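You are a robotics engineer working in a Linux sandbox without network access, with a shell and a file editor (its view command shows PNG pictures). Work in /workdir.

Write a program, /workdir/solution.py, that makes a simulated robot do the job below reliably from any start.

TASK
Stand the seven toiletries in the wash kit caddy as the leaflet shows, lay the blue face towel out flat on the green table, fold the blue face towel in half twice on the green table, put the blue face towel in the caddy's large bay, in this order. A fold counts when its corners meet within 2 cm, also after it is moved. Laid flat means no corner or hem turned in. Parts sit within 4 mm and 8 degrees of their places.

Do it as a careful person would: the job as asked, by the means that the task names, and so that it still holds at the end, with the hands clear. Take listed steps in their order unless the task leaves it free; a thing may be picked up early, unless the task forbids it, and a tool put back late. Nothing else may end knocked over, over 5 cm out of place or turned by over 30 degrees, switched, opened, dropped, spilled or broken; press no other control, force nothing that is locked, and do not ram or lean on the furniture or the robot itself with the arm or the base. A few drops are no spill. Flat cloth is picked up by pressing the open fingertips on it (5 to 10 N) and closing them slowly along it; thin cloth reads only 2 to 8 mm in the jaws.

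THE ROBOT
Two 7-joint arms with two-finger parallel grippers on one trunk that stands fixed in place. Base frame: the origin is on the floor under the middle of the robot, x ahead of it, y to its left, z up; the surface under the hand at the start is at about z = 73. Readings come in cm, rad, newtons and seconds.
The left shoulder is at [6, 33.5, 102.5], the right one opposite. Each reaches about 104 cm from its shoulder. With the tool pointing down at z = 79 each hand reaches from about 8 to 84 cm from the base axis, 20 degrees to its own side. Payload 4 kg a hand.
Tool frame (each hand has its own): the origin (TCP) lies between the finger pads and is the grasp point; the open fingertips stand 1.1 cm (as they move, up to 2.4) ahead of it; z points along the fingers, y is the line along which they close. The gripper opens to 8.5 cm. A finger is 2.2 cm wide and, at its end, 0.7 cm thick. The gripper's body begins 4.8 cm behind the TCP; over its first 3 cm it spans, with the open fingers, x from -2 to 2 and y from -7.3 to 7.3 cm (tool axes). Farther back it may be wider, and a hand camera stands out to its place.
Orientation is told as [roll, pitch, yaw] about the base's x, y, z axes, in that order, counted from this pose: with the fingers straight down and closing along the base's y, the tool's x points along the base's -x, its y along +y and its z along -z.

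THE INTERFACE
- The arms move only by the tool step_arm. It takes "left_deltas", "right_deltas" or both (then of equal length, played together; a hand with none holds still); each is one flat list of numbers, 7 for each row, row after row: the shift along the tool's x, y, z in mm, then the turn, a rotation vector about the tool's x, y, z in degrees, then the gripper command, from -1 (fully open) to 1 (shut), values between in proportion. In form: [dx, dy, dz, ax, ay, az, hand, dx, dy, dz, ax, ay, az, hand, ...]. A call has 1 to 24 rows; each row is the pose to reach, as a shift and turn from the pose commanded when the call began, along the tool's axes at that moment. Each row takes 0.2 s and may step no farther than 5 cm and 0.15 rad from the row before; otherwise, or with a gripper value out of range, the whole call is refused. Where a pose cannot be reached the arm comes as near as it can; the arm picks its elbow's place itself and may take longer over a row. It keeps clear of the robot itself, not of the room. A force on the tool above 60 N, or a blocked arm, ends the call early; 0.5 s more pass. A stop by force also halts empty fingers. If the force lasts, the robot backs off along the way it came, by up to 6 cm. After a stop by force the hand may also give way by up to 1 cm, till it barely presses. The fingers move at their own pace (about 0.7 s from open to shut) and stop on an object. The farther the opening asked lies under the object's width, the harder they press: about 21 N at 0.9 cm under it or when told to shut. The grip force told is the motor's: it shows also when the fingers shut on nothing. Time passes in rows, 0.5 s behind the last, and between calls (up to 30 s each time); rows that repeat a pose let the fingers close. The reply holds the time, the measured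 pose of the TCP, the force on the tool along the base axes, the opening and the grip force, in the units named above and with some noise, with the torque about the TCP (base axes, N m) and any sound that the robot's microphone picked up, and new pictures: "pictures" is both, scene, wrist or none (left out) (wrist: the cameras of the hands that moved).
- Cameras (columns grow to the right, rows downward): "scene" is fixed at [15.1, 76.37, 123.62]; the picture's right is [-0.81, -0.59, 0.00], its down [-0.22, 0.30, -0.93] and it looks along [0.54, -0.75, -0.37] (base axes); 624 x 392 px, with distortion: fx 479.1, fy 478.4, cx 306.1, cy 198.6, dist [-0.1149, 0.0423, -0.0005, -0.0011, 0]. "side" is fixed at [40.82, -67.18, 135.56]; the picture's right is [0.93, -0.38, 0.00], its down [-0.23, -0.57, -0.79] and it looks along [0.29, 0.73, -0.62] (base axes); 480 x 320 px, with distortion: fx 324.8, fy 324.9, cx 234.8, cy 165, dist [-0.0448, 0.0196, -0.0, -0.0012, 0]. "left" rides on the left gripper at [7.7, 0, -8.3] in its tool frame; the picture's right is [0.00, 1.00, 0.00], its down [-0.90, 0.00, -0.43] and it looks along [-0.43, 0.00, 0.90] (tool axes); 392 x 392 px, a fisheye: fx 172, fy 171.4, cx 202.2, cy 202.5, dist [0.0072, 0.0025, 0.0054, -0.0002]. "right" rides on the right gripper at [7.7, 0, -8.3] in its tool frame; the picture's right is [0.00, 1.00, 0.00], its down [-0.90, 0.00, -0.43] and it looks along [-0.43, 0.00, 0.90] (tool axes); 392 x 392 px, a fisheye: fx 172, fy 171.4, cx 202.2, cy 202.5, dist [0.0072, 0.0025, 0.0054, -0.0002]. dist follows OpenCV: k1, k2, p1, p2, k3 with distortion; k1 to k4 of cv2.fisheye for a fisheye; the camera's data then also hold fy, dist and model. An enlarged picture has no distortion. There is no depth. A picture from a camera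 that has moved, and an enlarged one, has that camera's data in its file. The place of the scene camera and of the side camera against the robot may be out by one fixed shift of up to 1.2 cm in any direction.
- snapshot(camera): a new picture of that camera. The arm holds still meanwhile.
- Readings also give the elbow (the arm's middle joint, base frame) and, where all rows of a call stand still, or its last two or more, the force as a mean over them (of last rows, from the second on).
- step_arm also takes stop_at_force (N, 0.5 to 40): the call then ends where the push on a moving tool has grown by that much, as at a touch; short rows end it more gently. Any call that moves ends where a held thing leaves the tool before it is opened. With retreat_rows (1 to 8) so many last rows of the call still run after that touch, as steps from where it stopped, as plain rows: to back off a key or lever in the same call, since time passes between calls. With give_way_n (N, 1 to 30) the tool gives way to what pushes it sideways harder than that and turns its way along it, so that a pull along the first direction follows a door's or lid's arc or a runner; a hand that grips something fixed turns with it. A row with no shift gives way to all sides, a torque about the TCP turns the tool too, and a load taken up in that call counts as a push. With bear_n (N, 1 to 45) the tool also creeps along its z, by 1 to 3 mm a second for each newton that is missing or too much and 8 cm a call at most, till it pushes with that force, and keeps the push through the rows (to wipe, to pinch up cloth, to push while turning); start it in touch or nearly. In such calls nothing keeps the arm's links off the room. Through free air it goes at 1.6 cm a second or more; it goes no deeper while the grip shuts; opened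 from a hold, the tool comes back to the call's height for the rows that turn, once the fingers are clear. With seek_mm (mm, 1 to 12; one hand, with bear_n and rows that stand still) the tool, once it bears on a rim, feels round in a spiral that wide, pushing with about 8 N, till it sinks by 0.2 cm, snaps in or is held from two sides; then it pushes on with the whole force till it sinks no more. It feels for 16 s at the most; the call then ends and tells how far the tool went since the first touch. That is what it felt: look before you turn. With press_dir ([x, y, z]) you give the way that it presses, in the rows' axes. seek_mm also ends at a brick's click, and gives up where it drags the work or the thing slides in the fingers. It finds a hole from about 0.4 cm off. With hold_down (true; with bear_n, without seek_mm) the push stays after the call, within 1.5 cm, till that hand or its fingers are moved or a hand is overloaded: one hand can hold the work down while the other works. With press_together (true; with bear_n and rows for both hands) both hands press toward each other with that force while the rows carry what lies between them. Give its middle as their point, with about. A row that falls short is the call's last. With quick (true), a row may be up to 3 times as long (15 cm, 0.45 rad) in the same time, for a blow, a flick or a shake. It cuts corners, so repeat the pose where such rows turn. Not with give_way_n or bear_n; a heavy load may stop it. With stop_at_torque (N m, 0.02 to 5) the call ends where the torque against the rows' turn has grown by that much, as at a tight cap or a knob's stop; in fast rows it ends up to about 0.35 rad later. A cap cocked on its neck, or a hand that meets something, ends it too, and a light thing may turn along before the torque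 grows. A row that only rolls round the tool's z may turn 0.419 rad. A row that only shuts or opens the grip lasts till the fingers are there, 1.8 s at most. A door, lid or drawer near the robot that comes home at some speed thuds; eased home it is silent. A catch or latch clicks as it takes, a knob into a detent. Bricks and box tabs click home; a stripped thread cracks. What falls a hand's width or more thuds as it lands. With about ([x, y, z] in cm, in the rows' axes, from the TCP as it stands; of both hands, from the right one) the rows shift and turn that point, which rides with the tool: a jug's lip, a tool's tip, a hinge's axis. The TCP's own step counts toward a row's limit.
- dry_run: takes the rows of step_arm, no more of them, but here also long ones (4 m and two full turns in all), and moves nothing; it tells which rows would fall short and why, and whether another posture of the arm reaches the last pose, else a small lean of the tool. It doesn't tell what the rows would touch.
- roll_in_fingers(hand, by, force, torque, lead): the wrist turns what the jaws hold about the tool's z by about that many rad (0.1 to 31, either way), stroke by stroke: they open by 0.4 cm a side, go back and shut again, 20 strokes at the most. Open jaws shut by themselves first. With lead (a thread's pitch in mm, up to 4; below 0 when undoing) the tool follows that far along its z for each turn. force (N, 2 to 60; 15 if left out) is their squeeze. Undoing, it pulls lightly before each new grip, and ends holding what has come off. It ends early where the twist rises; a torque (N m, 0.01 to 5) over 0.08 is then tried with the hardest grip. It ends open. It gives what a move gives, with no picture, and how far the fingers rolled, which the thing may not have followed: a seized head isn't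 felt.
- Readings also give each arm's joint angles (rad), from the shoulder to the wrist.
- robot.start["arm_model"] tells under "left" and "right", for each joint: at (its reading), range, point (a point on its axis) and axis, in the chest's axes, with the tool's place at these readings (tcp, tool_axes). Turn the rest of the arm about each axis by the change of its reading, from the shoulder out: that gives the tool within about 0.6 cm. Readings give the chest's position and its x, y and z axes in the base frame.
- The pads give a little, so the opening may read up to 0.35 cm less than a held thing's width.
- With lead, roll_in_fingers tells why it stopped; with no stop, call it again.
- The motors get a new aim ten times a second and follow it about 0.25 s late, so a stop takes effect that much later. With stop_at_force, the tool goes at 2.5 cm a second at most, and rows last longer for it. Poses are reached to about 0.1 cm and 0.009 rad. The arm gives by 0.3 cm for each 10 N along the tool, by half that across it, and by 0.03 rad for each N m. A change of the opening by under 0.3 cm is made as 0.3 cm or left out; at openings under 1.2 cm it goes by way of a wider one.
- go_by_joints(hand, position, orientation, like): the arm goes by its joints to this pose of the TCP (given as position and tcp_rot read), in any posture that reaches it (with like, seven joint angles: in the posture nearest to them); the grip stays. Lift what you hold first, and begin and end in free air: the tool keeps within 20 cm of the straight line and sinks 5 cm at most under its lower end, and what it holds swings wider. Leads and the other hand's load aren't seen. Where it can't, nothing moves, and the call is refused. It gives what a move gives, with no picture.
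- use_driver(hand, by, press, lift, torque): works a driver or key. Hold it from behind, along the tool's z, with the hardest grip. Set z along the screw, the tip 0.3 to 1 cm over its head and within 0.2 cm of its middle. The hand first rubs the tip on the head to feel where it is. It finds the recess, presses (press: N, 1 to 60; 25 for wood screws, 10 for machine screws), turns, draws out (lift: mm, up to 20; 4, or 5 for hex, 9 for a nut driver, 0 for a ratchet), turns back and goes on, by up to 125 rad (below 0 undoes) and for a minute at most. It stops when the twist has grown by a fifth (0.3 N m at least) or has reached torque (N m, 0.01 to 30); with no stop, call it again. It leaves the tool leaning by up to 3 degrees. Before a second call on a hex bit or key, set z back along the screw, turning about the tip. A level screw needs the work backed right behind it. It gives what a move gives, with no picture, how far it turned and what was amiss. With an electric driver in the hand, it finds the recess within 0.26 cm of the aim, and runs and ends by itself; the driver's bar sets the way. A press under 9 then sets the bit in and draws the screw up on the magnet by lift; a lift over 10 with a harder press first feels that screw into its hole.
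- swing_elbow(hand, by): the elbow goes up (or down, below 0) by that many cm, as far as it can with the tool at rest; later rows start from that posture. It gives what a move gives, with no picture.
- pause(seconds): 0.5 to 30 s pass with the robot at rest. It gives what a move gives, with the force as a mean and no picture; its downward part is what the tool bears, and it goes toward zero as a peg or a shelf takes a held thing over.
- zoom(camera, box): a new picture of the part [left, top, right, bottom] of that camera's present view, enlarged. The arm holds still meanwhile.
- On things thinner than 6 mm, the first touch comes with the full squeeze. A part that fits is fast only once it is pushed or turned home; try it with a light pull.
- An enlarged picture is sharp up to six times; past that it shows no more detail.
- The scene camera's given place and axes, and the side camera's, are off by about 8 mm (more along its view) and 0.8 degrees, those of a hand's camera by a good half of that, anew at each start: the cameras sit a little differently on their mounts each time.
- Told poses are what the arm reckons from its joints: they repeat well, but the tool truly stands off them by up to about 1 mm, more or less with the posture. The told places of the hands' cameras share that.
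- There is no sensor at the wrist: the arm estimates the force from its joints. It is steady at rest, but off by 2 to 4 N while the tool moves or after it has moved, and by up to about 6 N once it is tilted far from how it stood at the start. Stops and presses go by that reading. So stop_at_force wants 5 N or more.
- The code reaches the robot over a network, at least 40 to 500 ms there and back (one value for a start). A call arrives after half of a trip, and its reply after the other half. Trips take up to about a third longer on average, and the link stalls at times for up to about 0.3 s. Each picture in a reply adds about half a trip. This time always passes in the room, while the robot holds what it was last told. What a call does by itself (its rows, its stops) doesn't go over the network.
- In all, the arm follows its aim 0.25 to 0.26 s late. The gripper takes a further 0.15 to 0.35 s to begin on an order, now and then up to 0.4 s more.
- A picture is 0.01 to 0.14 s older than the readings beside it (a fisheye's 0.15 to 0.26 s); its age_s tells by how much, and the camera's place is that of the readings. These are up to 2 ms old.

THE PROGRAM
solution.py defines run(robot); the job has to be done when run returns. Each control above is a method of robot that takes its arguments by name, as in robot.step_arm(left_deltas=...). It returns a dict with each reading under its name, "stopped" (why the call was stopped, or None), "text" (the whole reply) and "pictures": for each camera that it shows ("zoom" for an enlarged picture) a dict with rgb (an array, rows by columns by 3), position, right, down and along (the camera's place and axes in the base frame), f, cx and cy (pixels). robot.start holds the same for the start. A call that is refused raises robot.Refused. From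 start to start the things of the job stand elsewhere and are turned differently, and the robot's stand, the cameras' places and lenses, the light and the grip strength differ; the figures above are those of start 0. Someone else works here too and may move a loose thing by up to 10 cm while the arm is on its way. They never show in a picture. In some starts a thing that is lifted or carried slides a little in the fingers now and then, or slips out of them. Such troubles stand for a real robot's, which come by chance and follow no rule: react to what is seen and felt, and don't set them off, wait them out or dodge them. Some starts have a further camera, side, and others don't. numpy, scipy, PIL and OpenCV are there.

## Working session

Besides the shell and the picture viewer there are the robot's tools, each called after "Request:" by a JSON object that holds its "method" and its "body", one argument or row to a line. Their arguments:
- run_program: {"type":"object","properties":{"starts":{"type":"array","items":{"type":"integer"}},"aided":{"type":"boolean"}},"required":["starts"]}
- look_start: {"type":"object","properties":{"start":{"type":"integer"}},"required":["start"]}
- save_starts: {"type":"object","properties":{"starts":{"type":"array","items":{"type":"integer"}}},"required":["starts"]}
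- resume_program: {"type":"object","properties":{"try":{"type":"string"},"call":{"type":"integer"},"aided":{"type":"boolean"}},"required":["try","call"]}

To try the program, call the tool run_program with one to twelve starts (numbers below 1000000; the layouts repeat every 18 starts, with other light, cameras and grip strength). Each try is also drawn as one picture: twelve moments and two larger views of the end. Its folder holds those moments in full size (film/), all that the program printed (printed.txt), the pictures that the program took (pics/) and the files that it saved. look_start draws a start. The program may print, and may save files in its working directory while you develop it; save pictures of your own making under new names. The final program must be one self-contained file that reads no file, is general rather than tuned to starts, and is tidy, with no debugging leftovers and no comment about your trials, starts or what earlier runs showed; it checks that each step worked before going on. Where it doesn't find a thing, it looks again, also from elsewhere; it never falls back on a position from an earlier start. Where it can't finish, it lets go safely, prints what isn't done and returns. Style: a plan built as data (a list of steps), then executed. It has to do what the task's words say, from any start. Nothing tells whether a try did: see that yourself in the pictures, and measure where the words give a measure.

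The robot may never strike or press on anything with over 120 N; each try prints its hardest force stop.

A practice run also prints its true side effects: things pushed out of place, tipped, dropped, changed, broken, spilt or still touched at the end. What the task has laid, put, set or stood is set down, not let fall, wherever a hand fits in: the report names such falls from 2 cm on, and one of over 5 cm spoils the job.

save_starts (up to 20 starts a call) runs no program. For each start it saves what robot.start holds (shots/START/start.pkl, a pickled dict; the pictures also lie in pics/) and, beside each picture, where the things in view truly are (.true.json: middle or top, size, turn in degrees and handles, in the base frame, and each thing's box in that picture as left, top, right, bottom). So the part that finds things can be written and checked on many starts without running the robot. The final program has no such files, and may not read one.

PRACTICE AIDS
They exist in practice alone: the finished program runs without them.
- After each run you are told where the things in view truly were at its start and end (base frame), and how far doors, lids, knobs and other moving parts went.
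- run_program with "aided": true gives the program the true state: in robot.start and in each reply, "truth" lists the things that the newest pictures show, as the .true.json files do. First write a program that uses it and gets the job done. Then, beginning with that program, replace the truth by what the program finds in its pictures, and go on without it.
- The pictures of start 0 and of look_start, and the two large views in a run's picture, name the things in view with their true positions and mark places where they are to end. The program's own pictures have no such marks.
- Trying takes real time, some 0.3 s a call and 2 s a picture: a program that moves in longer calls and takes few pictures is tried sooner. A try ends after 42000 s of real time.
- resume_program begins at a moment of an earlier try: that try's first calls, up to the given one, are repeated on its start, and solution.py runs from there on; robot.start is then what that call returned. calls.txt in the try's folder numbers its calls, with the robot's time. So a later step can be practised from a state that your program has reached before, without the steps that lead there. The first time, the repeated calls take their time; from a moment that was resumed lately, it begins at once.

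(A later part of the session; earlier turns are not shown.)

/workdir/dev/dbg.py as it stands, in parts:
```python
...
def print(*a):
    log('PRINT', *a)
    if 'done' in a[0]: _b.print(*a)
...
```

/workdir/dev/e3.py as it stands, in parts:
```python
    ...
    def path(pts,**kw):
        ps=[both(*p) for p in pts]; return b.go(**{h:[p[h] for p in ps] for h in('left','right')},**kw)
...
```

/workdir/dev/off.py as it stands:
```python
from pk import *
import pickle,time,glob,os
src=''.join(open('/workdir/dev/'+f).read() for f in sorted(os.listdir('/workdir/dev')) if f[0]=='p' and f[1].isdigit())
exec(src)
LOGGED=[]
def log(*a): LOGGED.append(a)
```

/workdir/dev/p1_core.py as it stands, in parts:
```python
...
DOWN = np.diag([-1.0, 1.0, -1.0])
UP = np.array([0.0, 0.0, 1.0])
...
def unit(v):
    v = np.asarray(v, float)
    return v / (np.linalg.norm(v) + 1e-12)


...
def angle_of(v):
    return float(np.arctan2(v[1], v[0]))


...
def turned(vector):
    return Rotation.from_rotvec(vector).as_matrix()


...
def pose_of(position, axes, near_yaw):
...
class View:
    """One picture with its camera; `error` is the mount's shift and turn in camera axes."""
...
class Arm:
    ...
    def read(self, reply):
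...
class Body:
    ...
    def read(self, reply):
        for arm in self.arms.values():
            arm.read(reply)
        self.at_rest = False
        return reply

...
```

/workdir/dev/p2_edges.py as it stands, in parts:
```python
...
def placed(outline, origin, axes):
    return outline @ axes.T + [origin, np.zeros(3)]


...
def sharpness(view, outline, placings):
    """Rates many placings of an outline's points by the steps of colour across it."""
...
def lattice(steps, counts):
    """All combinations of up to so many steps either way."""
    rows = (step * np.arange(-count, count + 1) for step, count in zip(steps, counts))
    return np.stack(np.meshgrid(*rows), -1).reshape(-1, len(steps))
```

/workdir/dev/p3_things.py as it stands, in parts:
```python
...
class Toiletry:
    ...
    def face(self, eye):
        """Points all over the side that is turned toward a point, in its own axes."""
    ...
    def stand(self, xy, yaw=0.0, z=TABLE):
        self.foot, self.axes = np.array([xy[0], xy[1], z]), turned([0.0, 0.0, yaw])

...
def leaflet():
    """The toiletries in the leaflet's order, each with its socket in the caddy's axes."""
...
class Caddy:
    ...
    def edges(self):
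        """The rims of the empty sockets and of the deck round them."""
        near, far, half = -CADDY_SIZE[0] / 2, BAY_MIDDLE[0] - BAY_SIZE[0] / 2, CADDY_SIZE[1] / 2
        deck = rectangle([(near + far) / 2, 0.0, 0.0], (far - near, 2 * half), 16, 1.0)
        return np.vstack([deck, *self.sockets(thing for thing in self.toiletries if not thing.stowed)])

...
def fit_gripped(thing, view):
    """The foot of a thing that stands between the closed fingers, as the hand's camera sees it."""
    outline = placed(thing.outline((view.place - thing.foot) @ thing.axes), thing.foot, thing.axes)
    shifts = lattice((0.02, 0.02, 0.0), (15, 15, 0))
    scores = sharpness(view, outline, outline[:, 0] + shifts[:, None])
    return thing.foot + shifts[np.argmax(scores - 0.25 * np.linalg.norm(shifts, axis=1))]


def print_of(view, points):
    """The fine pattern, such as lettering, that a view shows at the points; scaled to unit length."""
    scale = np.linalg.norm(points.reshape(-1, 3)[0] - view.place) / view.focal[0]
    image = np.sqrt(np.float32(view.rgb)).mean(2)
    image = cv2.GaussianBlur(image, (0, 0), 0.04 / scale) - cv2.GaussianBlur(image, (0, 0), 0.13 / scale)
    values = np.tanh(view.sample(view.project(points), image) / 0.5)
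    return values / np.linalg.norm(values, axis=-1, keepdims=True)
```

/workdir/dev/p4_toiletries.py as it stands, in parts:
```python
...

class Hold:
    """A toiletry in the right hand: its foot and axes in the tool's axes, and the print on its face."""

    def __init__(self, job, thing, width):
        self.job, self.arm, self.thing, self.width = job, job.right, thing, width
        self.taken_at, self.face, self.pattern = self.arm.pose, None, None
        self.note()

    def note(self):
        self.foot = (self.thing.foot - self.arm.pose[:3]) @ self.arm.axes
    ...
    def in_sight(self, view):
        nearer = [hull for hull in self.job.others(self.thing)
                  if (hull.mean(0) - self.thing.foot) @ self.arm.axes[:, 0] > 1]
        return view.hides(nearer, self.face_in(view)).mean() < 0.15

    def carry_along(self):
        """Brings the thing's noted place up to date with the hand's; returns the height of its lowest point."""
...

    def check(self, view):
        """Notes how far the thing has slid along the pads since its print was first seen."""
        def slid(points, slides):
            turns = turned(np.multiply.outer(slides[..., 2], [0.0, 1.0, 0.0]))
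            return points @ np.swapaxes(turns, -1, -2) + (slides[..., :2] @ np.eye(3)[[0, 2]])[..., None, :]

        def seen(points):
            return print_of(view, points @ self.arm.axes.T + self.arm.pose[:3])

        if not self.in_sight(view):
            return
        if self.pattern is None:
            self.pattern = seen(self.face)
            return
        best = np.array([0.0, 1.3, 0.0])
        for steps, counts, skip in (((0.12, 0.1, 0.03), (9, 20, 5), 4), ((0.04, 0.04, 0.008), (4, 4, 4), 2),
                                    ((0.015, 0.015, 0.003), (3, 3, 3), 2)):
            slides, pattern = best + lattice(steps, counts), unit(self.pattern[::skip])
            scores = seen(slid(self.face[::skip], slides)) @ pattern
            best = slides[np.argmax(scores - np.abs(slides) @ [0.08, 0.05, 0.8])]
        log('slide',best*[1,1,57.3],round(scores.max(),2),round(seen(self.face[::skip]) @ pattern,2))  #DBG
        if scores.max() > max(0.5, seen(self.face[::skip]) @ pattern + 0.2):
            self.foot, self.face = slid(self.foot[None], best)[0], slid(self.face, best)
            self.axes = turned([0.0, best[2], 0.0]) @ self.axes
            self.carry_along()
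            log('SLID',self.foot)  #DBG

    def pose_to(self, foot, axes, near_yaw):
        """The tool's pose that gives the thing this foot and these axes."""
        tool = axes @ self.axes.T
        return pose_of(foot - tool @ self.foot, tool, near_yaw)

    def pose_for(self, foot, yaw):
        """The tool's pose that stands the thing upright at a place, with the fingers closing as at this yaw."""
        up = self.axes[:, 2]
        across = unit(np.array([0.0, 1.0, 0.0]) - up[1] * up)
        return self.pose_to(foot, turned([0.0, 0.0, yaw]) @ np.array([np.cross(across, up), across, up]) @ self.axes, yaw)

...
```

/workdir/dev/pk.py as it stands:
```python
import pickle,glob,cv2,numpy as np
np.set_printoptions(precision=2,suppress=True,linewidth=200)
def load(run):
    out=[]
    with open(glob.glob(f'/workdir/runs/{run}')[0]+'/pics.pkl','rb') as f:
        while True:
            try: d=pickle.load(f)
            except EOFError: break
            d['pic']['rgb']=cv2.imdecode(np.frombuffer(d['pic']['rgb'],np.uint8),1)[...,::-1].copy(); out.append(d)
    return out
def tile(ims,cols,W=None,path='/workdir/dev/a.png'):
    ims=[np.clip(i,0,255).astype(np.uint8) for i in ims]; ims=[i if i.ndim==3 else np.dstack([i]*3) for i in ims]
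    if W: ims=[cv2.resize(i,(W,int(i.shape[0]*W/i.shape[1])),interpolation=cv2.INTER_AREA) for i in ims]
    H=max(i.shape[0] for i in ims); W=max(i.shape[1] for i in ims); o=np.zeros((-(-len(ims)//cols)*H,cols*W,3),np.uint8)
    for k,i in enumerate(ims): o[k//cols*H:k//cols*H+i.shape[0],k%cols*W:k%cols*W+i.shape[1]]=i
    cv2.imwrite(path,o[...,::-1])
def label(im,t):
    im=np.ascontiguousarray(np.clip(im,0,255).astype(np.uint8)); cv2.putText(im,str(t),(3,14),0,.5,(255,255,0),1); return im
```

View /workdir/dev/a.png

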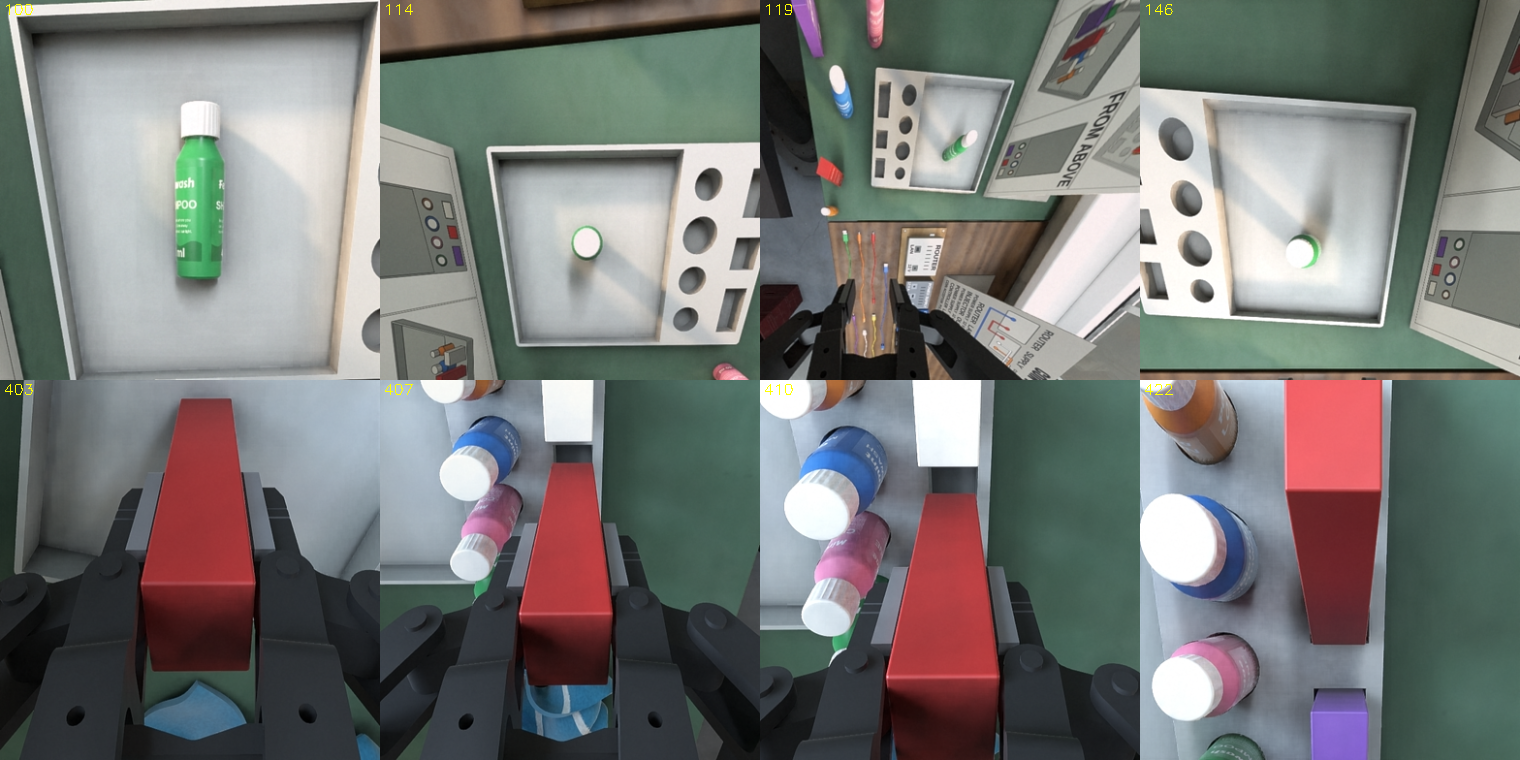

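```bash
cd /workdir; for f in runs/0{08,09,10,11,13,14}*/log.txt; do grep -B1 "^SLID" $f | grep "^slide" | sed "s|^|$(echo $f | cut -d/ -f2) |"; done | cut -c1-100; echo; grep -h "^grip " runs/01[134]*/log.txt | grep box | sed -E 's/^grip ([a-z]+) box.*\]\), (np.float64\()?([0-9.]+).*/\1 \3/' | sort | uniq -c; grep -h "^slide" runs/01[34]*/log.txt | awk '{print $(NF-1)}' | sort -n | awk '{a[NR]=$1} END{print NR, a[1],a[int(NR*.02)],a[int(NR*.05)],a[int(NR*.1)],a[int(NR*.5)]}'
```

```text
009_start108 slide [-0.05 -0.04  0.  ] 0.82 0.41
009_start108 slide [-0.06 -0.02  0.17] 0.87 0.57
009_start108 slide [ 0.05  0.11 -0.29] 0.92 0.13
009_start109 slide [0.03 0.03 0.  ] 0.74 0.54
009_start110 slide [-0.03 -0.07  0.  ] 0.82 0.49
009_start110 slide [0.   0.08 0.17] 0.79 0.57
009_start112 slide [-0.1   0.06 -3.44] 0.81 0.2
009_start112 slide [-0.01  0.33 -0.92] 0.76 0.21
009_start113 slide [ 0.07 -0.01  0.  ] 0.77 0.45
009_start116 slide [-0.05  0.01  0.  ] 0.95 0.7
009_start116 slide [0.05 0.01 0.  ] 0.96 0.66
009_start116 slide [-0.17  0.2   0.74] 0.89 0.67
009_start122 slide [ 0.1  -0.01  0.  ] 0.87 0.08
009_start123 slide [0.03 0.01 0.  ] 0.94 0.74
009_start123 slide [0.01 0.06 0.17] 0.96 0.57
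010_start126 slide [ 0.01  0.46 -0.11] 0.97 0.14
010_start127 slide [-0.01  0.67 -0.63] 0.97 -0.1
010_start127 slide [-0.01 -0.05 -0.17] 0.8 0.5
010_start136 slide [ 0.01 -0.09  0.  ] 0.93 0.59
011_start146 slide [-0.06 -0.01  0.  ] 0.89 0.53
011_start146 slide [-0.03 -0.02  0.  ] 0.95 0.71
011_start146 slide [-0.05  0.01  0.  ] 0.97 0.74
011_start146 slide [0.03 0.02 0.  ] 0.93 0.66
011_start146 slide [-0.05  0.03 -0.17] 0.7 0.33
011_start147 slide [-0.37  0.09 -1.43] 0.78 -0.04
011_start147 slide [-0.05  0.01  0.  ] 0.97 0.62
011_start148 slide [-0.03 -0.01  0.  ] 0.97 0.75
011_start148 slide [0.01 0.36 0.  ] 0.9 -0.34
011_start152 slide [ 0.07 -0.01  0.  ] 0.7 0.31
011_start152 slide [ 0.   -0.08 -0.29] 0.64 0.25
011_start154 slide [-0.06 -0.03 -0.29] 0.85 0.45
011_start154 slide [-0.04 -0.02 -0.17] 0.95 0.61
011_start157 slide [-0.01  0.09  0.17] 0.96 0.72
011_start158 slide [0.05 0.22 0.46] 0.78 -0.05
011_start158 slide [-0.06 -0.01  0.  ] 0.98 0.57
011_start158 slide [-0.17 -0.01  0.  ] 0.6 0.01
011_start159 slide [-0.06  0.    0.  ] 0.85 0.57
011_start159 slide [-0.38  0.41  0.46] 0.62 0.05
011_start159 slide [0.05 0.03 0.  ] 0.9 0.29
011_start161 slide [0.01 0.07 0.  ] 0.93 0.46
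011_start161 slide [ 0.08 -0.02  0.  ] 0.53 0.04
013_start198 slide [-0.04 -0.02  0.  ] 0.88 0.68
013_start198 slide [0.01 0.07 0.  ] 0.81 0.58
013_start198 slide [0.02 0.03 0.  ] 0.97 0.66
013_start199 slide [0.04 0.03 0.  ] 0.87 0.58
013_start199 slide [0.03 0.   0.17] 0.86 0.56
013_start200 slide [0.06 0.   0.  ] 0.95 0.54
013_start201 slide [0.01 0.08 0.  ] 0.87 0.53
013_start201 slide [-0.02 -0.04  0.  ] 0.98 0.67
013_start201 slide [-0.02  0.1   0.11] 0.84 0.56
013_start201 slide [ 0.03  0.03 -0.17] 0.79 0.58
013_start202 slide [-0.01 -0.05  0.  ] 0.93 0.68
013_start202 slide [-0.01 -0.07 -0.17] 0.92 0.58
013_start204 slide [0.04 0.03 0.  ] 0.9 0.68
013_start204 slide [-0.03  0.1   0.63] 0.9 0.61
013_start204 slide [0.01 0.07 0.17] 0.92 0.37
013_start206 slide [-0.04 -0.02  0.  ] 0.83 0.62
013_start206 slide [-0.01 -0.07 -0.17] 0.9 0.58
013_start206 slide [0.04 0.02 0.  ] 0.91 0.7
013_start207 slide [-0.12  0.06  0.29] 0.83 0.44
013_start207 slide [0.06 0.03 0.  ] 0.81 0.52
013_start207 slide [-0.01  0.19  0.  ] 0.93 0.18
013_start207 slide [-0.05  0.03 -0.17] 0.74 0.43
013_start208 slide [-0.09  0.05  0.  ] 0.76 0.51
013_start208 slide [0.05 0.   0.  ] 0.76 0.49
013_start209 slide [0.06 0.03 0.  ] 0.98 0.45
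014_start217 slide [ 0.01 -0.07 -0.29] 0.75 0.44
014_start218 slide [0.03 0.05 0.  ] 0.85 0.59
014_start218 slide [-0.01 -0.03  0.  ] 0.96 0.75
014_start219 slide [0.02 0.03 0.17] 0.91 0.64
014_start219 slide [-0.01 -0.11 -0.34] 0.76 0.22
014_start220 slide [0.03 0.02 0.  ] 0.91 0.67
014_start221 slide [-0.17  0.83  0.  ] 0.68 -0.19
014_start221 slide [ 0.06 -0.03  0.  ] 0.82 0.55
014_start222 slide [-0.03 -0.06  0.  ] 0.85 0.6
014_start222 slide [ 0.07 -0.01  0.  ] 0.74 0.47
014_start222 slide [-0.04 -0.02  0.  ] 0.88 0.67
014_start222 slide [ 0.13 -0.14 -0.29] 0.86 0.56
014_start222 slide [ 0.2  -0.22 -0.74] 0.82 0.34
014_start222 slide [0.03 0.05 0.17] 0.93 0.65
014_start222 slide [0.04 0.02 0.  ] 0.94 0.61
014_start223 slide [ 0.   -0.13 -0.17] 0.74 0.4
014_start223 slide [ 0.   -0.09  0.  ] 0.96 0.58
014_start223 slide [0.   1.92 3.9 ] 0.76 -0.57
014_start223 slide [0.   0.62 0.  ] 0.75 0.35
014_start224 slide [-0.1   0.45  0.46] 0.89 -0.01
014_start225 slide [-0.01 -0.05 -0.17] 0.74 0.43
014_start226 slide [0.04 0.02 0.  ] 0.97 0.62
014_start226 slide [0.01 0.04 0.29] 0.88 0.59
014_start227 slide [0.   0.18 0.  ] 0.72 0.21
014_start227 slide [-0.05 -0.01  0.  ] 0.84 0.57
014_start227 slide [0.01 0.47 0.17] 0.94 0.11
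014_start227 slide [0.   0.06 0.  ] 0.94 0.74

      8 soap 2.2
     92 soap 5.0
     62 talc 3.8
      7 toothpaste 2.4
     68 toothpaste 3.0
319 0.26 0.54 0.67 0.72 0.87
```

```bash
cd /workdir/dev && python3 - <<'E'
s=open('p4_toiletries.py').read()
a=s.index('    def check(self, view):'); b=s.index('    def pose_to(self')
s=s[:a]+'''    def check(self, view):
        """Notes how far the thing has slid along the pads: by its print, or on a box's plain side by its edges."""
        if not self.in_sight(view):
            return
        if self.width < self.thing.size[0] - 0.3:
            slide = self.slide_of_edges(view)
        elif self.pattern is None:
            self.pattern = print_of(view, self.face @ self.arm.axes.T + self.arm.pose[:3])
            return
        else:
            slide = self.slide_of_print(view)
        self.foot, self.face = slid(self.foot[None], slide)[0], slid(self.face, slide)
        self.axes = turned([0.0, slide[2], 0.0]) @ self.axes
        self.carry_along()
        if slide.any(): log('SLID',self.foot)  #DBG

    def slide_of_edges(self, view):
        thing, slides = self.thing, lattice((0.03, 0.03, 0.0), (12, 55, 0)) + [0.0, 1.35, 0.0]
        outline = placed(thing.outline((view.place - thing.foot) @ thing.axes), thing.foot, thing.axes)
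        scores = sharpness(view, outline, outline[:, 0] + slides[:, None, :2] @ self.arm.axes.T[[0, 2]])
        log('edges',slides[np.argmax(scores - np.abs(slides) @ [0.2, 0.02, 0.0])],round(scores.max(),2))  #DBG
        return slides[np.argmax(scores - np.abs(slides) @ [0.2, 0.02, 0.0])]

    def slide_of_print(self, view):
        def seen(points):
            return print_of(view, points @ self.arm.axes.T + self.arm.pose[:3])

        best = np.array([0.0, 1.3, 0.0])
        for steps, counts, skip in (((0.12, 0.1, 0.03), (9, 20, 5), 4), ((0.04, 0.04, 0.008), (4, 4, 4), 2),
                                    ((0.015, 0.015, 0.003), (3, 3, 3), 2)):
            slides, pattern = best + lattice(steps, counts), unit(self.pattern[::skip])
            scores = seen(slid(self.face[::skip], slides)) @ pattern
            best = slides[np.argmax(scores - np.abs(slides) @ [0.08, 0.05, 0.8])]
        log('slide',best*[1,1,57.3],round(scores.max(),2),round(seen(self.face[::skip]) @ pattern,2))  #DBG
        return best * (scores.max() > max(0.5, seen(self.face[::skip]) @ pattern + 0.2))

'''+s[b:]
s=s.replace('''class Hold:
''','''def slid(points, slides):
    """Points in the tool's axes after slides along the pads: each a shift in x and z and a turn about y."""
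    turns = turned(np.multiply.outer(slides[..., 2], [0.0, 1.0, 0.0]))
    return points @ np.swapaxes(turns, -1, -2) + (slides[..., :2] @ np.eye(3)[[0, 2]])[..., None, :]


class Hold:
''')
open('p4_toiletries.py','w').write(s)
E
cat > t24.py <<'E'
from off import *
import sys,types
def loadsel(run,sel):
    out=[]
    with open(run+'/pics.pkl','rb') as f:
        while True:
            try: d=pickle.load(f)
            except EOFError: break
            if sel(d): d['pic']['rgb']=cv2.imdecode(np.frombuffer(d['pic']['rgb'],np.uint8),1)[...,::-1].copy(); out.append(d)
    return out
def arm_of(d):
    r=d['read']; axes=Rotation.from_euler('xyz',r['right_tcp_rot']).as_matrix()@DOWN
    return types.SimpleNamespace(axes=axes,pose=pose_of(r['right_position'],axes,0),opening=r['right_grip_width'])
if __name__=='__main__':
  for run in sorted(glob.glob('/workdir/runs/'+sys.argv[1])):
    hold=None
    for d in loadsel(run,lambda d:'picture<' in d['by']):
        arm=arm_of(d); view=View(d['pic'],d['err']['right'])
        if 'study' in d['by'] or 'pick' in d['by']:
            t=min((t for t in d['truth'].values() if t['name'].endswith(('box','bottle'))),key=lambda t:np.linalg.norm(t['centre'][:2]-arm.pose[:2]))
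            thing=[x for x in leaflet() if x.name==t['name']][0]; hold=None
            if thing.round or arm.opening>thing.size[0]-.4 and len(sys.argv)<3: continue
            c=np.array(t['centre']); yaw=angle_of(arm.axes[:,0])+(0 if arm.opening<thing.size[0]-.4 else np.pi/2)
            thing.stand(c[:2],yaw,c[2]-thing.height/2); thing.foot=fit_gripped(thing,view)
            hold=Hold(types.SimpleNamespace(right=arm),thing,arm.opening); t0=(c-arm.pose[:3])@arm.axes; print(); print(run[-12:],thing.name[:4],arm.opening,end=' ')
        if hold is None: continue
        hold.arm=arm; hold.carry_along(); s=hold.slide_of_edges(view); t=d['truth'][thing.name]
        print('|',s[:2],LOGGED[-1][-1],'true',((t['centre']-arm.pose[:3])@arm.axes-t0)[[0,2]],end=' ')
E
python3 t24.py '01[0134]*'
```

```text
011_start158 toot 2.36 | [-0.03  0.09] 0.73 true [0. 0.] | [-0.06  0.  ] 0.73 true [0.   0.08] | [-0.09  0.06] 0.76 true [-0.01  0.1 ] 
013_start198 toot 2.37 | [-0.03  0.03] 0.76 true [0. 0.] | [-0.03  0.  ] 0.72 true [-0.    0.02] | [0.   0.09] 0.73 true [0.04 0.12] 
014_start223 toot 2.36 | [-0.12  0.12] 0.74 true [0. 0.] | [-0.09  0.12] 0.74 true [-0.05  0.04] | [-0.06  0.03] 0.65 true [-0.08  0.02] 
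```

```bash
cd /workdir/dev && python3 - <<'E'
s=open('p4_toiletries.py').read()
a=s.index('    def slide_of_edges(self'); b=s.index('    def slide_of_print(self')
s=s[:a]+'''    def slide_of_edges(self, view):
        thing, drops = self.thing, np.arange(-0.3, 3.0, 0.03)
        outline = placed(thing.outline((view.place - thing.foot) @ thing.axes), thing.foot, thing.axes)
        scores = sharpness(view, outline, outline[:, 0] - drops[:, None, None] * UP)
        log('edges',drops[np.argmax(scores - 0.02 * drops)],round(scores.max(),2))  #DBG
        return np.append(-drops[np.argmax(scores - 0.02 * drops)] * self.arm.axes[2, [0, 2]], 0.0)

'''+s[b:]
open('p4_toiletries.py','w').write(s)
E
python3 t24.py '01[0134]*' all | awk '{print}' | cut -c1-200 | python3 -c "
import sys,re,numpy as np
E=[]
for l in sys.stdin:
    for m in re.finditer(r'\| \[(.*?)\] (\S+) true \[(.*?)\]',l):
        a=np.array(m[1].split(),float); b=np.array(m[3].split(),float); E.append(a[1]-b[1])
        if abs(E[-1])>.2 or b[1]>.25: print(l[:24],a,m[2],b)
print(len(E),np.percentile(E,[2,10,50,90,98]))"
```

```text
010_start126 talc 3.72 | [0.   0.48] 0.64 [0.05 0.51]
010_start126 talc 3.72 | [-0.    0.51] 0.69 [0.05 0.52]
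010_start127 soap 4.99 | [0.   0.69] 0.71 [0.06 0.69]
010_start127 soap 4.99 | [-0.    0.69] 0.71 [0.01 0.66]
011_start148 toot 2.96 | [-0.    0.42] 0.63 [-0.    0.38]
011_start148 toot 2.96 | [-0.    0.42] 0.67 [0.02 0.37]
93 [-0.1316 -0.048   0.      0.06    0.09  ]Traceback (most recent call last):
  File "/workdir/dev/t24.py", line 27, in <module>
    hold.arm=arm; hold.carry_along(); s=hold.slide_of_edges(view); t=d['truth'][thing.name]
                  ~~~~~~~~~~~~~~~~^^
  File "<string>", line 1171, in carry_along
off.Trouble: the soap box slipped out of the fingers
```

```bash
cd /workdir/dev && cat > t25.py <<'E'
from t24 import *
import re
for run in sorted(glob.glob('/workdir/runs/'+sys.argv[1])):
    if not os.path.exists(run+'/log.txt'): continue
    L=open(run+'/log.txt').read().split('\n'); D=None
    for i,l in enumerate(L):
        if re.search('STOP.*(left the tool|slipped)',l) and l.startswith('#') and re.search('carry|insert|set_upright|stand_in|lay_in',l) and not any('INJECT' in x for x in L[max(0,i-8):i]):
            n=int(l.split()[0][1:]); pos=np.array(re.search(r'R\[(.*?)\]',l)[1].split(),float)
            if D is None: D=loadsel(run,lambda d:d['kind']=='zoom')
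            before=[d for d in D if d['n']<n][-1]; arm=arm_of(before)
            t=min((t for t in before['truth'].values() if t['name'].endswith(('box','bottle'))),key=lambda t:np.linalg.norm(t['centre'][:2]-arm.pose[:2]))
            after=[d for d in D if d['n']>n][:3][-1]['truth'][t['name']]
            cad=[v for k,v in before['truth'].items() if 'caddy' in k][0]['centre'][:2]
            print(run[-12:],n,l.split()[3][:14],t['name'][:6],'from',np.array(t['centre'][:2])-cad,'hand',pos-[*cad,0],'->',np.array(after['centre'])-[*cad,0],'tilt',after['tilt'])
E
python3 t25.py '0[01][89134]*'; python3 t25.py '010*'; grep -h STOP ../runs/01[0134]*/log.txt | sed -E 's/.*STOP //; s/[0-9]+/N/g' | cut -c1-70 | sort | uniq -c | sort -rn | head
```

```text
/008_start15 175 insert<stand_i talc b from [-19.7  19.4] hand [-12.01  -6.08  83.32] -> [-12.   -6.1  77.2] tilt 0
011_start152 190 carry<insert lotion from [ -8.4 -16.1] hand [ -7.86 -11.61  83.83] -> [ -9.  -16.4  77. ] tilt 0
011_start157 90 carry<insert cologn from [-22.4 -10.2] hand [-20.78  -8.96  84.52] -> [-21.6  -9.2  77.4] tilt 0
011_start157 156 carry<insert mouthw from [  4.6 -17.3] hand [  4.2  -15.29  83.47] -> [  5.3 -17.1  76.9] tilt 0
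011_start157 263 carry<insert soap b from [-9.6 15.6] hand [-9.89 14.46 82.96] -> [-9.6 15.5 76.6] tilt 0
011_start157 356 carry<insert toothp from [-19.2  22. ] hand [-19.13  22.06  91.1 ] -> [-19.1  22.1  78.3] tilt 0
013_start198 93 carry<insert cologn from [  4.8 -15. ] hand [-3.49 -2.98 84.45] -> [ 6.4  5.  74.7] tilt 91
013_start199 146 carry<insert lotion from [  4.1 -14.1] hand [  2.26 -12.93  83.69] -> [  2.9 -12.9  77. ] tilt 0
013_start203 269 carry<insert toothp from [-22.3  10.9] hand [-16.95   0.96  89.06] -> [-22.8   9.3  74.2] tilt 90
013_start209 353 carry<insert soap b from [-13.9  14.6] hand [-13.66  12.84  82.9 ] -> [-14.5  15.1  76.6] tilt 0
014_start221 124 carry<insert<a mouthw from [  8.7 -15.8] hand [  2.23 -10.25  83.57] -> [  3.9 -12.4  75.8] tilt 70
014_start221 194 carry<insert<a mouthw from [ 4.8 -1.5] hand [-3.04 -2.25 83.57] -> [-2.9 -1.  76.6] tilt 62
014_start221 432 carry<insert<a talc b from [ -7.5 -15.9] hand [ -8.88 -12.97  86.54] -> [ -8.3 -14.2  76.8] tilt 0
010_start127 68 carry<insert shampo from [-15.3  16. ] hand [-13.82  14.19  84.48] -> [-11.7  21.1  74.4] tilt 90
     60 stopped in row N (right hand): the force on the tool changed by as muc
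     14 stopped in row N (right hand): the held thing left the tool; the comma
     12 stopped in row N (left hand): the force on the tool changed by as much
      1 stopped in row N (right hand): the force on the tool passed its limit 
```

```bash
cd /workdir/dev && sed -n 146,166p ../runs/014_start227/log.txt | cut -c1-170; python3 - <<'E'
from t24 import *
ims=[]
for run,ns in (('014_start227',(140,150)),('014_start224',(305,320)),('014_start225',(380,392)),('014_start221',(124,135)),('014_start221',(194,204))):
    D=loadsel('/workdir/runs/'+run,lambda d:d['kind']=='zoom' and ('view_of' in d['by'] or 'look_down' in d['by']))
    print(run,[d['n'] for d in D if 'view_of' in d['by']])
E
```

```text
INJECT mouthwash bottle deck
#127 229s step drop_now<carry<insert<attempt<execute R[ 55.83 -29.97  82.48][ 0  0 89] F[ 1  1 -1] w3.15 g23 q[-0.1  0.7 -0.2  1.6  0.2  0.8 -1.8]
#128 231s step drop_now<carry<insert<attempt<execute R[ 55.8  -30.04  82.55][21 20 92] F[ 3 -1  0] w3.15 g23 q[ 0.2  1.  -0.   1.1  0.3  1.5 -1.9]
#129 232s step grip<drop_now<carry<insert<attempt<execute R[ 55.82 -30.03  82.54][21 20 92] F[ 3 -1  2] w4.88 g0 q[ 0.2  1.  -0.   1.1  0.3  1.5 -1.9]
#130 233s step drop_now<carry<insert<attempt<execute R[ 55.81 -30.03  88.53][21 20 92] F[1 1 0] w4.85 g0 q[ 0.2  0.9 -0.1  1.1  0.3  1.6 -1.9]
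#131 235s step grip<drop_now<carry<insert<attempt<execute R[ 55.81 -29.99  88.53][21 20 92] F[1 1 0] w2.64 g0 q[ 0.2  0.9 -0.1  1.1  0.3  1.6 -1.9]
PRINT stand the mouthwash bottle in the caddy: the mouthwash bottle slipped out of the fingers
#132 237s step grip<release<put_aside<let_go_safely<attempt<execute R[ 55.81 -29.99  88.53][21 20 92] F[1 1 0] w3.95 g0 q[ 0.2  0.9 -0.1  1.1  0.3  1.6 -1.9]
#133 238s step release<put_aside<let_go_safely<attempt<execute R[ 55.78 -29.99  95.05][21 20 92] F[ 1 -1  1] w3.95 g0 q[ 0.2  0.8 -0.   1.   0.3  1.7 -1.8]
#134 240s step go<view_of<look_round<locate<attempt<execute R[ 55.61 -22.69  94.41][ 0  0 88] F[1 1 1] w3.95 g0 q[ 0.1  0.6 -0.2  1.4  0.1  1.2 -1.9]
#136 241s zoom view_of<look_round<locate<attempt<execute
fit_standing mouthwash bottle [ 53.88 -27.22   0.  ] 0.59
colours 1.0 0.28
#137 242s step go<look_down_on<look_round<locate<attempt<execute R[ 54.12 -19.51  91.77][ 0  0 88] F[1 1 1] w3.95 g0 q[ 0.2  0.6 -0.2  1.5  0.1  1.1 -2. ]
#139 244s zoom look_down_on<look_round<locate<attempt<execute
fit_standing mouthwash bottle [ 53.8  -27.15  -0.  ] 0.75
colours 1.0 0.22
PRINT stand the mouthwash bottle in the caddy: there is no room to take the mouthwash bottle
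#140 245s step rise<let_go_safely<attempt<execute R[ 54.17 -19.51  93.05][ 0  0 88] F[1 1 0] w3.95 g0 q[ 0.2  0.6 -0.2  1.5  0.1  1.1 -2. ]
#141 246s step go<view_of<look_round<locate<attempt<execute R[ 54.03 -19.45  94.49][ 0  0 88] F[ 1  1 -1] w3.95 g0 q[ 0.2  0.5 -0.2  1.5  0.1  1.1 -2. ]
#143 247s zoom view_of<look_round<locate<attempt<execute
014_start227 [136, 143, 150, 157, 164, 171, 197, 204, 207, 219, 222, 225, 238, 250]
014_start224 [162, 165, 168, 182, 185, 188, 206, 218, 283, 297, 300, 303, 310, 313, 316, 323, 326, 329, 336, 346, 349, 352]
014_start225 [204, 211, 214, 227, 234, 237, 246, 249, 252, 259, 262, 265, 272, 275, 278, 293, 351, 354, 357, 360, 363, 366, 369, 372, 375, 378, 381, 384, 387, 390, 393, 396, 406, 409]
014_start221 [130, 140, 143, 156, 159, 162, 177, 200, 203, 206, 220, 223, 226, 241, 254, 310, 313, 316, 328, 331, 334, 348, 437]
014_start221 [130, 140, 143, 156, 159, 162, 177, 200, 203, 206, 220, 223, 226, 241, 254, 310, 313, 316, 328, 331, 334, 348, 437]
```

```bash
cd /workdir/dev && python3 - <<'E'
from t24 import *
ims=[]
for run,ns,nm in (('014_start227',(136,139),'mouthwash bottle'),('014_start224',(297,303),'soap box'),('014_start225',(237,351),'talc box'),('014_start221',(130,140,200,206),'mouthwash bottle'),('014_start225',(357,),'talc box'),('014_start223',(426,),'toothpaste box')):
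    for d in loadsel('/workdir/runs/'+run,lambda d:d['kind']=='zoom' and d['n'] in ns):
        ims.append(label(cv2.resize(d['pic']['rgb'],(380,380),interpolation=cv2.INTER_AREA),run[-3:]+' '+str(d['n']))); print(run,d['n'],d['pic']['rgb'].shape,d['truth'][nm])
tile(ims,4)
E
```

```text
014_start227 136 (392, 392, 3) {'name': 'mouthwash bottle', 'centre': [54.1, -28.5, 78.2], 'size': [3.3, 3.3, 7.8], 'yaw': 41.0, 'tilt': 29, 'foot_top_z': [73.7, 82.7]}
014_start227 139 (392, 392, 3) {'name': 'mouthwash bottle', 'centre': [54.1, -28.5, 78.2], 'size': [3.3, 3.3, 7.8], 'yaw': 41.0, 'tilt': 29, 'foot_top_z': [73.7, 82.7]}
014_start224 297 (392, 392, 3) {'name': 'soap box', 'centre': [58.4, -23.4, 75.5], 'size': [5.0, 2.2, 7.2], 'yaw': 92.0, 'tilt': 73, 'foot_top_z': [73.4, 77.7]}
014_start224 303 (392, 392, 3) {'name': 'soap box', 'centre': [58.4, -23.4, 75.5], 'size': [5.0, 2.2, 7.2], 'yaw': 92.0, 'tilt': 73, 'foot_top_z': [73.4, 77.7]}
014_start225 237 (392, 392, 3) {'name': 'talc box', 'centre': [36.6, -25.3, 76.8], 'size': [3.8, 2.2, 7.6], 'yaw': 96.0, 'tilt': 0, 'foot_top_z': [73.0, 80.6]}
014_start225 351 (392, 392, 3) {'name': 'talc box', 'centre': [57.9, -8.7, 76.7], 'size': [3.8, 2.2, 7.6], 'yaw': 63.0, 'tilt': 72, 'foot_top_z': [73.4, 79.9]}
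014_start221 130 (392, 392, 3) {'name': 'mouthwash bottle', 'centre': [62.2, -39.4, 75.8], 'size': [3.3, 3.3, 7.8], 'yaw': 16.0, 'tilt': 70, 'foot_top_z': [72.4, 79.2]}
014_start221 140 (392, 392, 3) {'name': 'mouthwash bottle', 'centre': [62.2, -39.4, 75.8], 'size': [3.3, 3.3, 7.8], 'yaw': 16.0, 'tilt': 70, 'foot_top_z': [72.4, 79.2]}
014_start221 200 (392, 392, 3) {'name': 'mouthwash bottle', 'centre': [55.4, -28.0, 76.6], 'size': [3.3, 3.3, 7.8], 'yaw': -104.0, 'tilt': 62, 'foot_top_z': [73.1, 80.1]}
014_start221 206 (392, 392, 3) {'name': 'mouthwash bottle', 'centre': [55.4, -28.0, 76.6], 'size': [3.3, 3.3, 7.8], 'yaw': -104.0, 'tilt': 62, 'foot_top_z': [73.1, 80.1]}
014_start225 357 (392, 392, 3) {'name': 'talc box', 'centre': [57.9, -8.7, 76.7], 'size': [3.8, 2.2, 7.6], 'yaw': 63.0, 'tilt': 72, 'foot_top_z': [73.4, 79.9]}
014_start223 426 (392, 392, 3) {'name': 'toothpaste box', 'centre': [41.2, -24.3, 79.7], 'size': [3.0, 2.4, 10.5], 'yaw': -90.0, 'tilt': 23, 'foot_top_z': [74.3, 85.1]}
```

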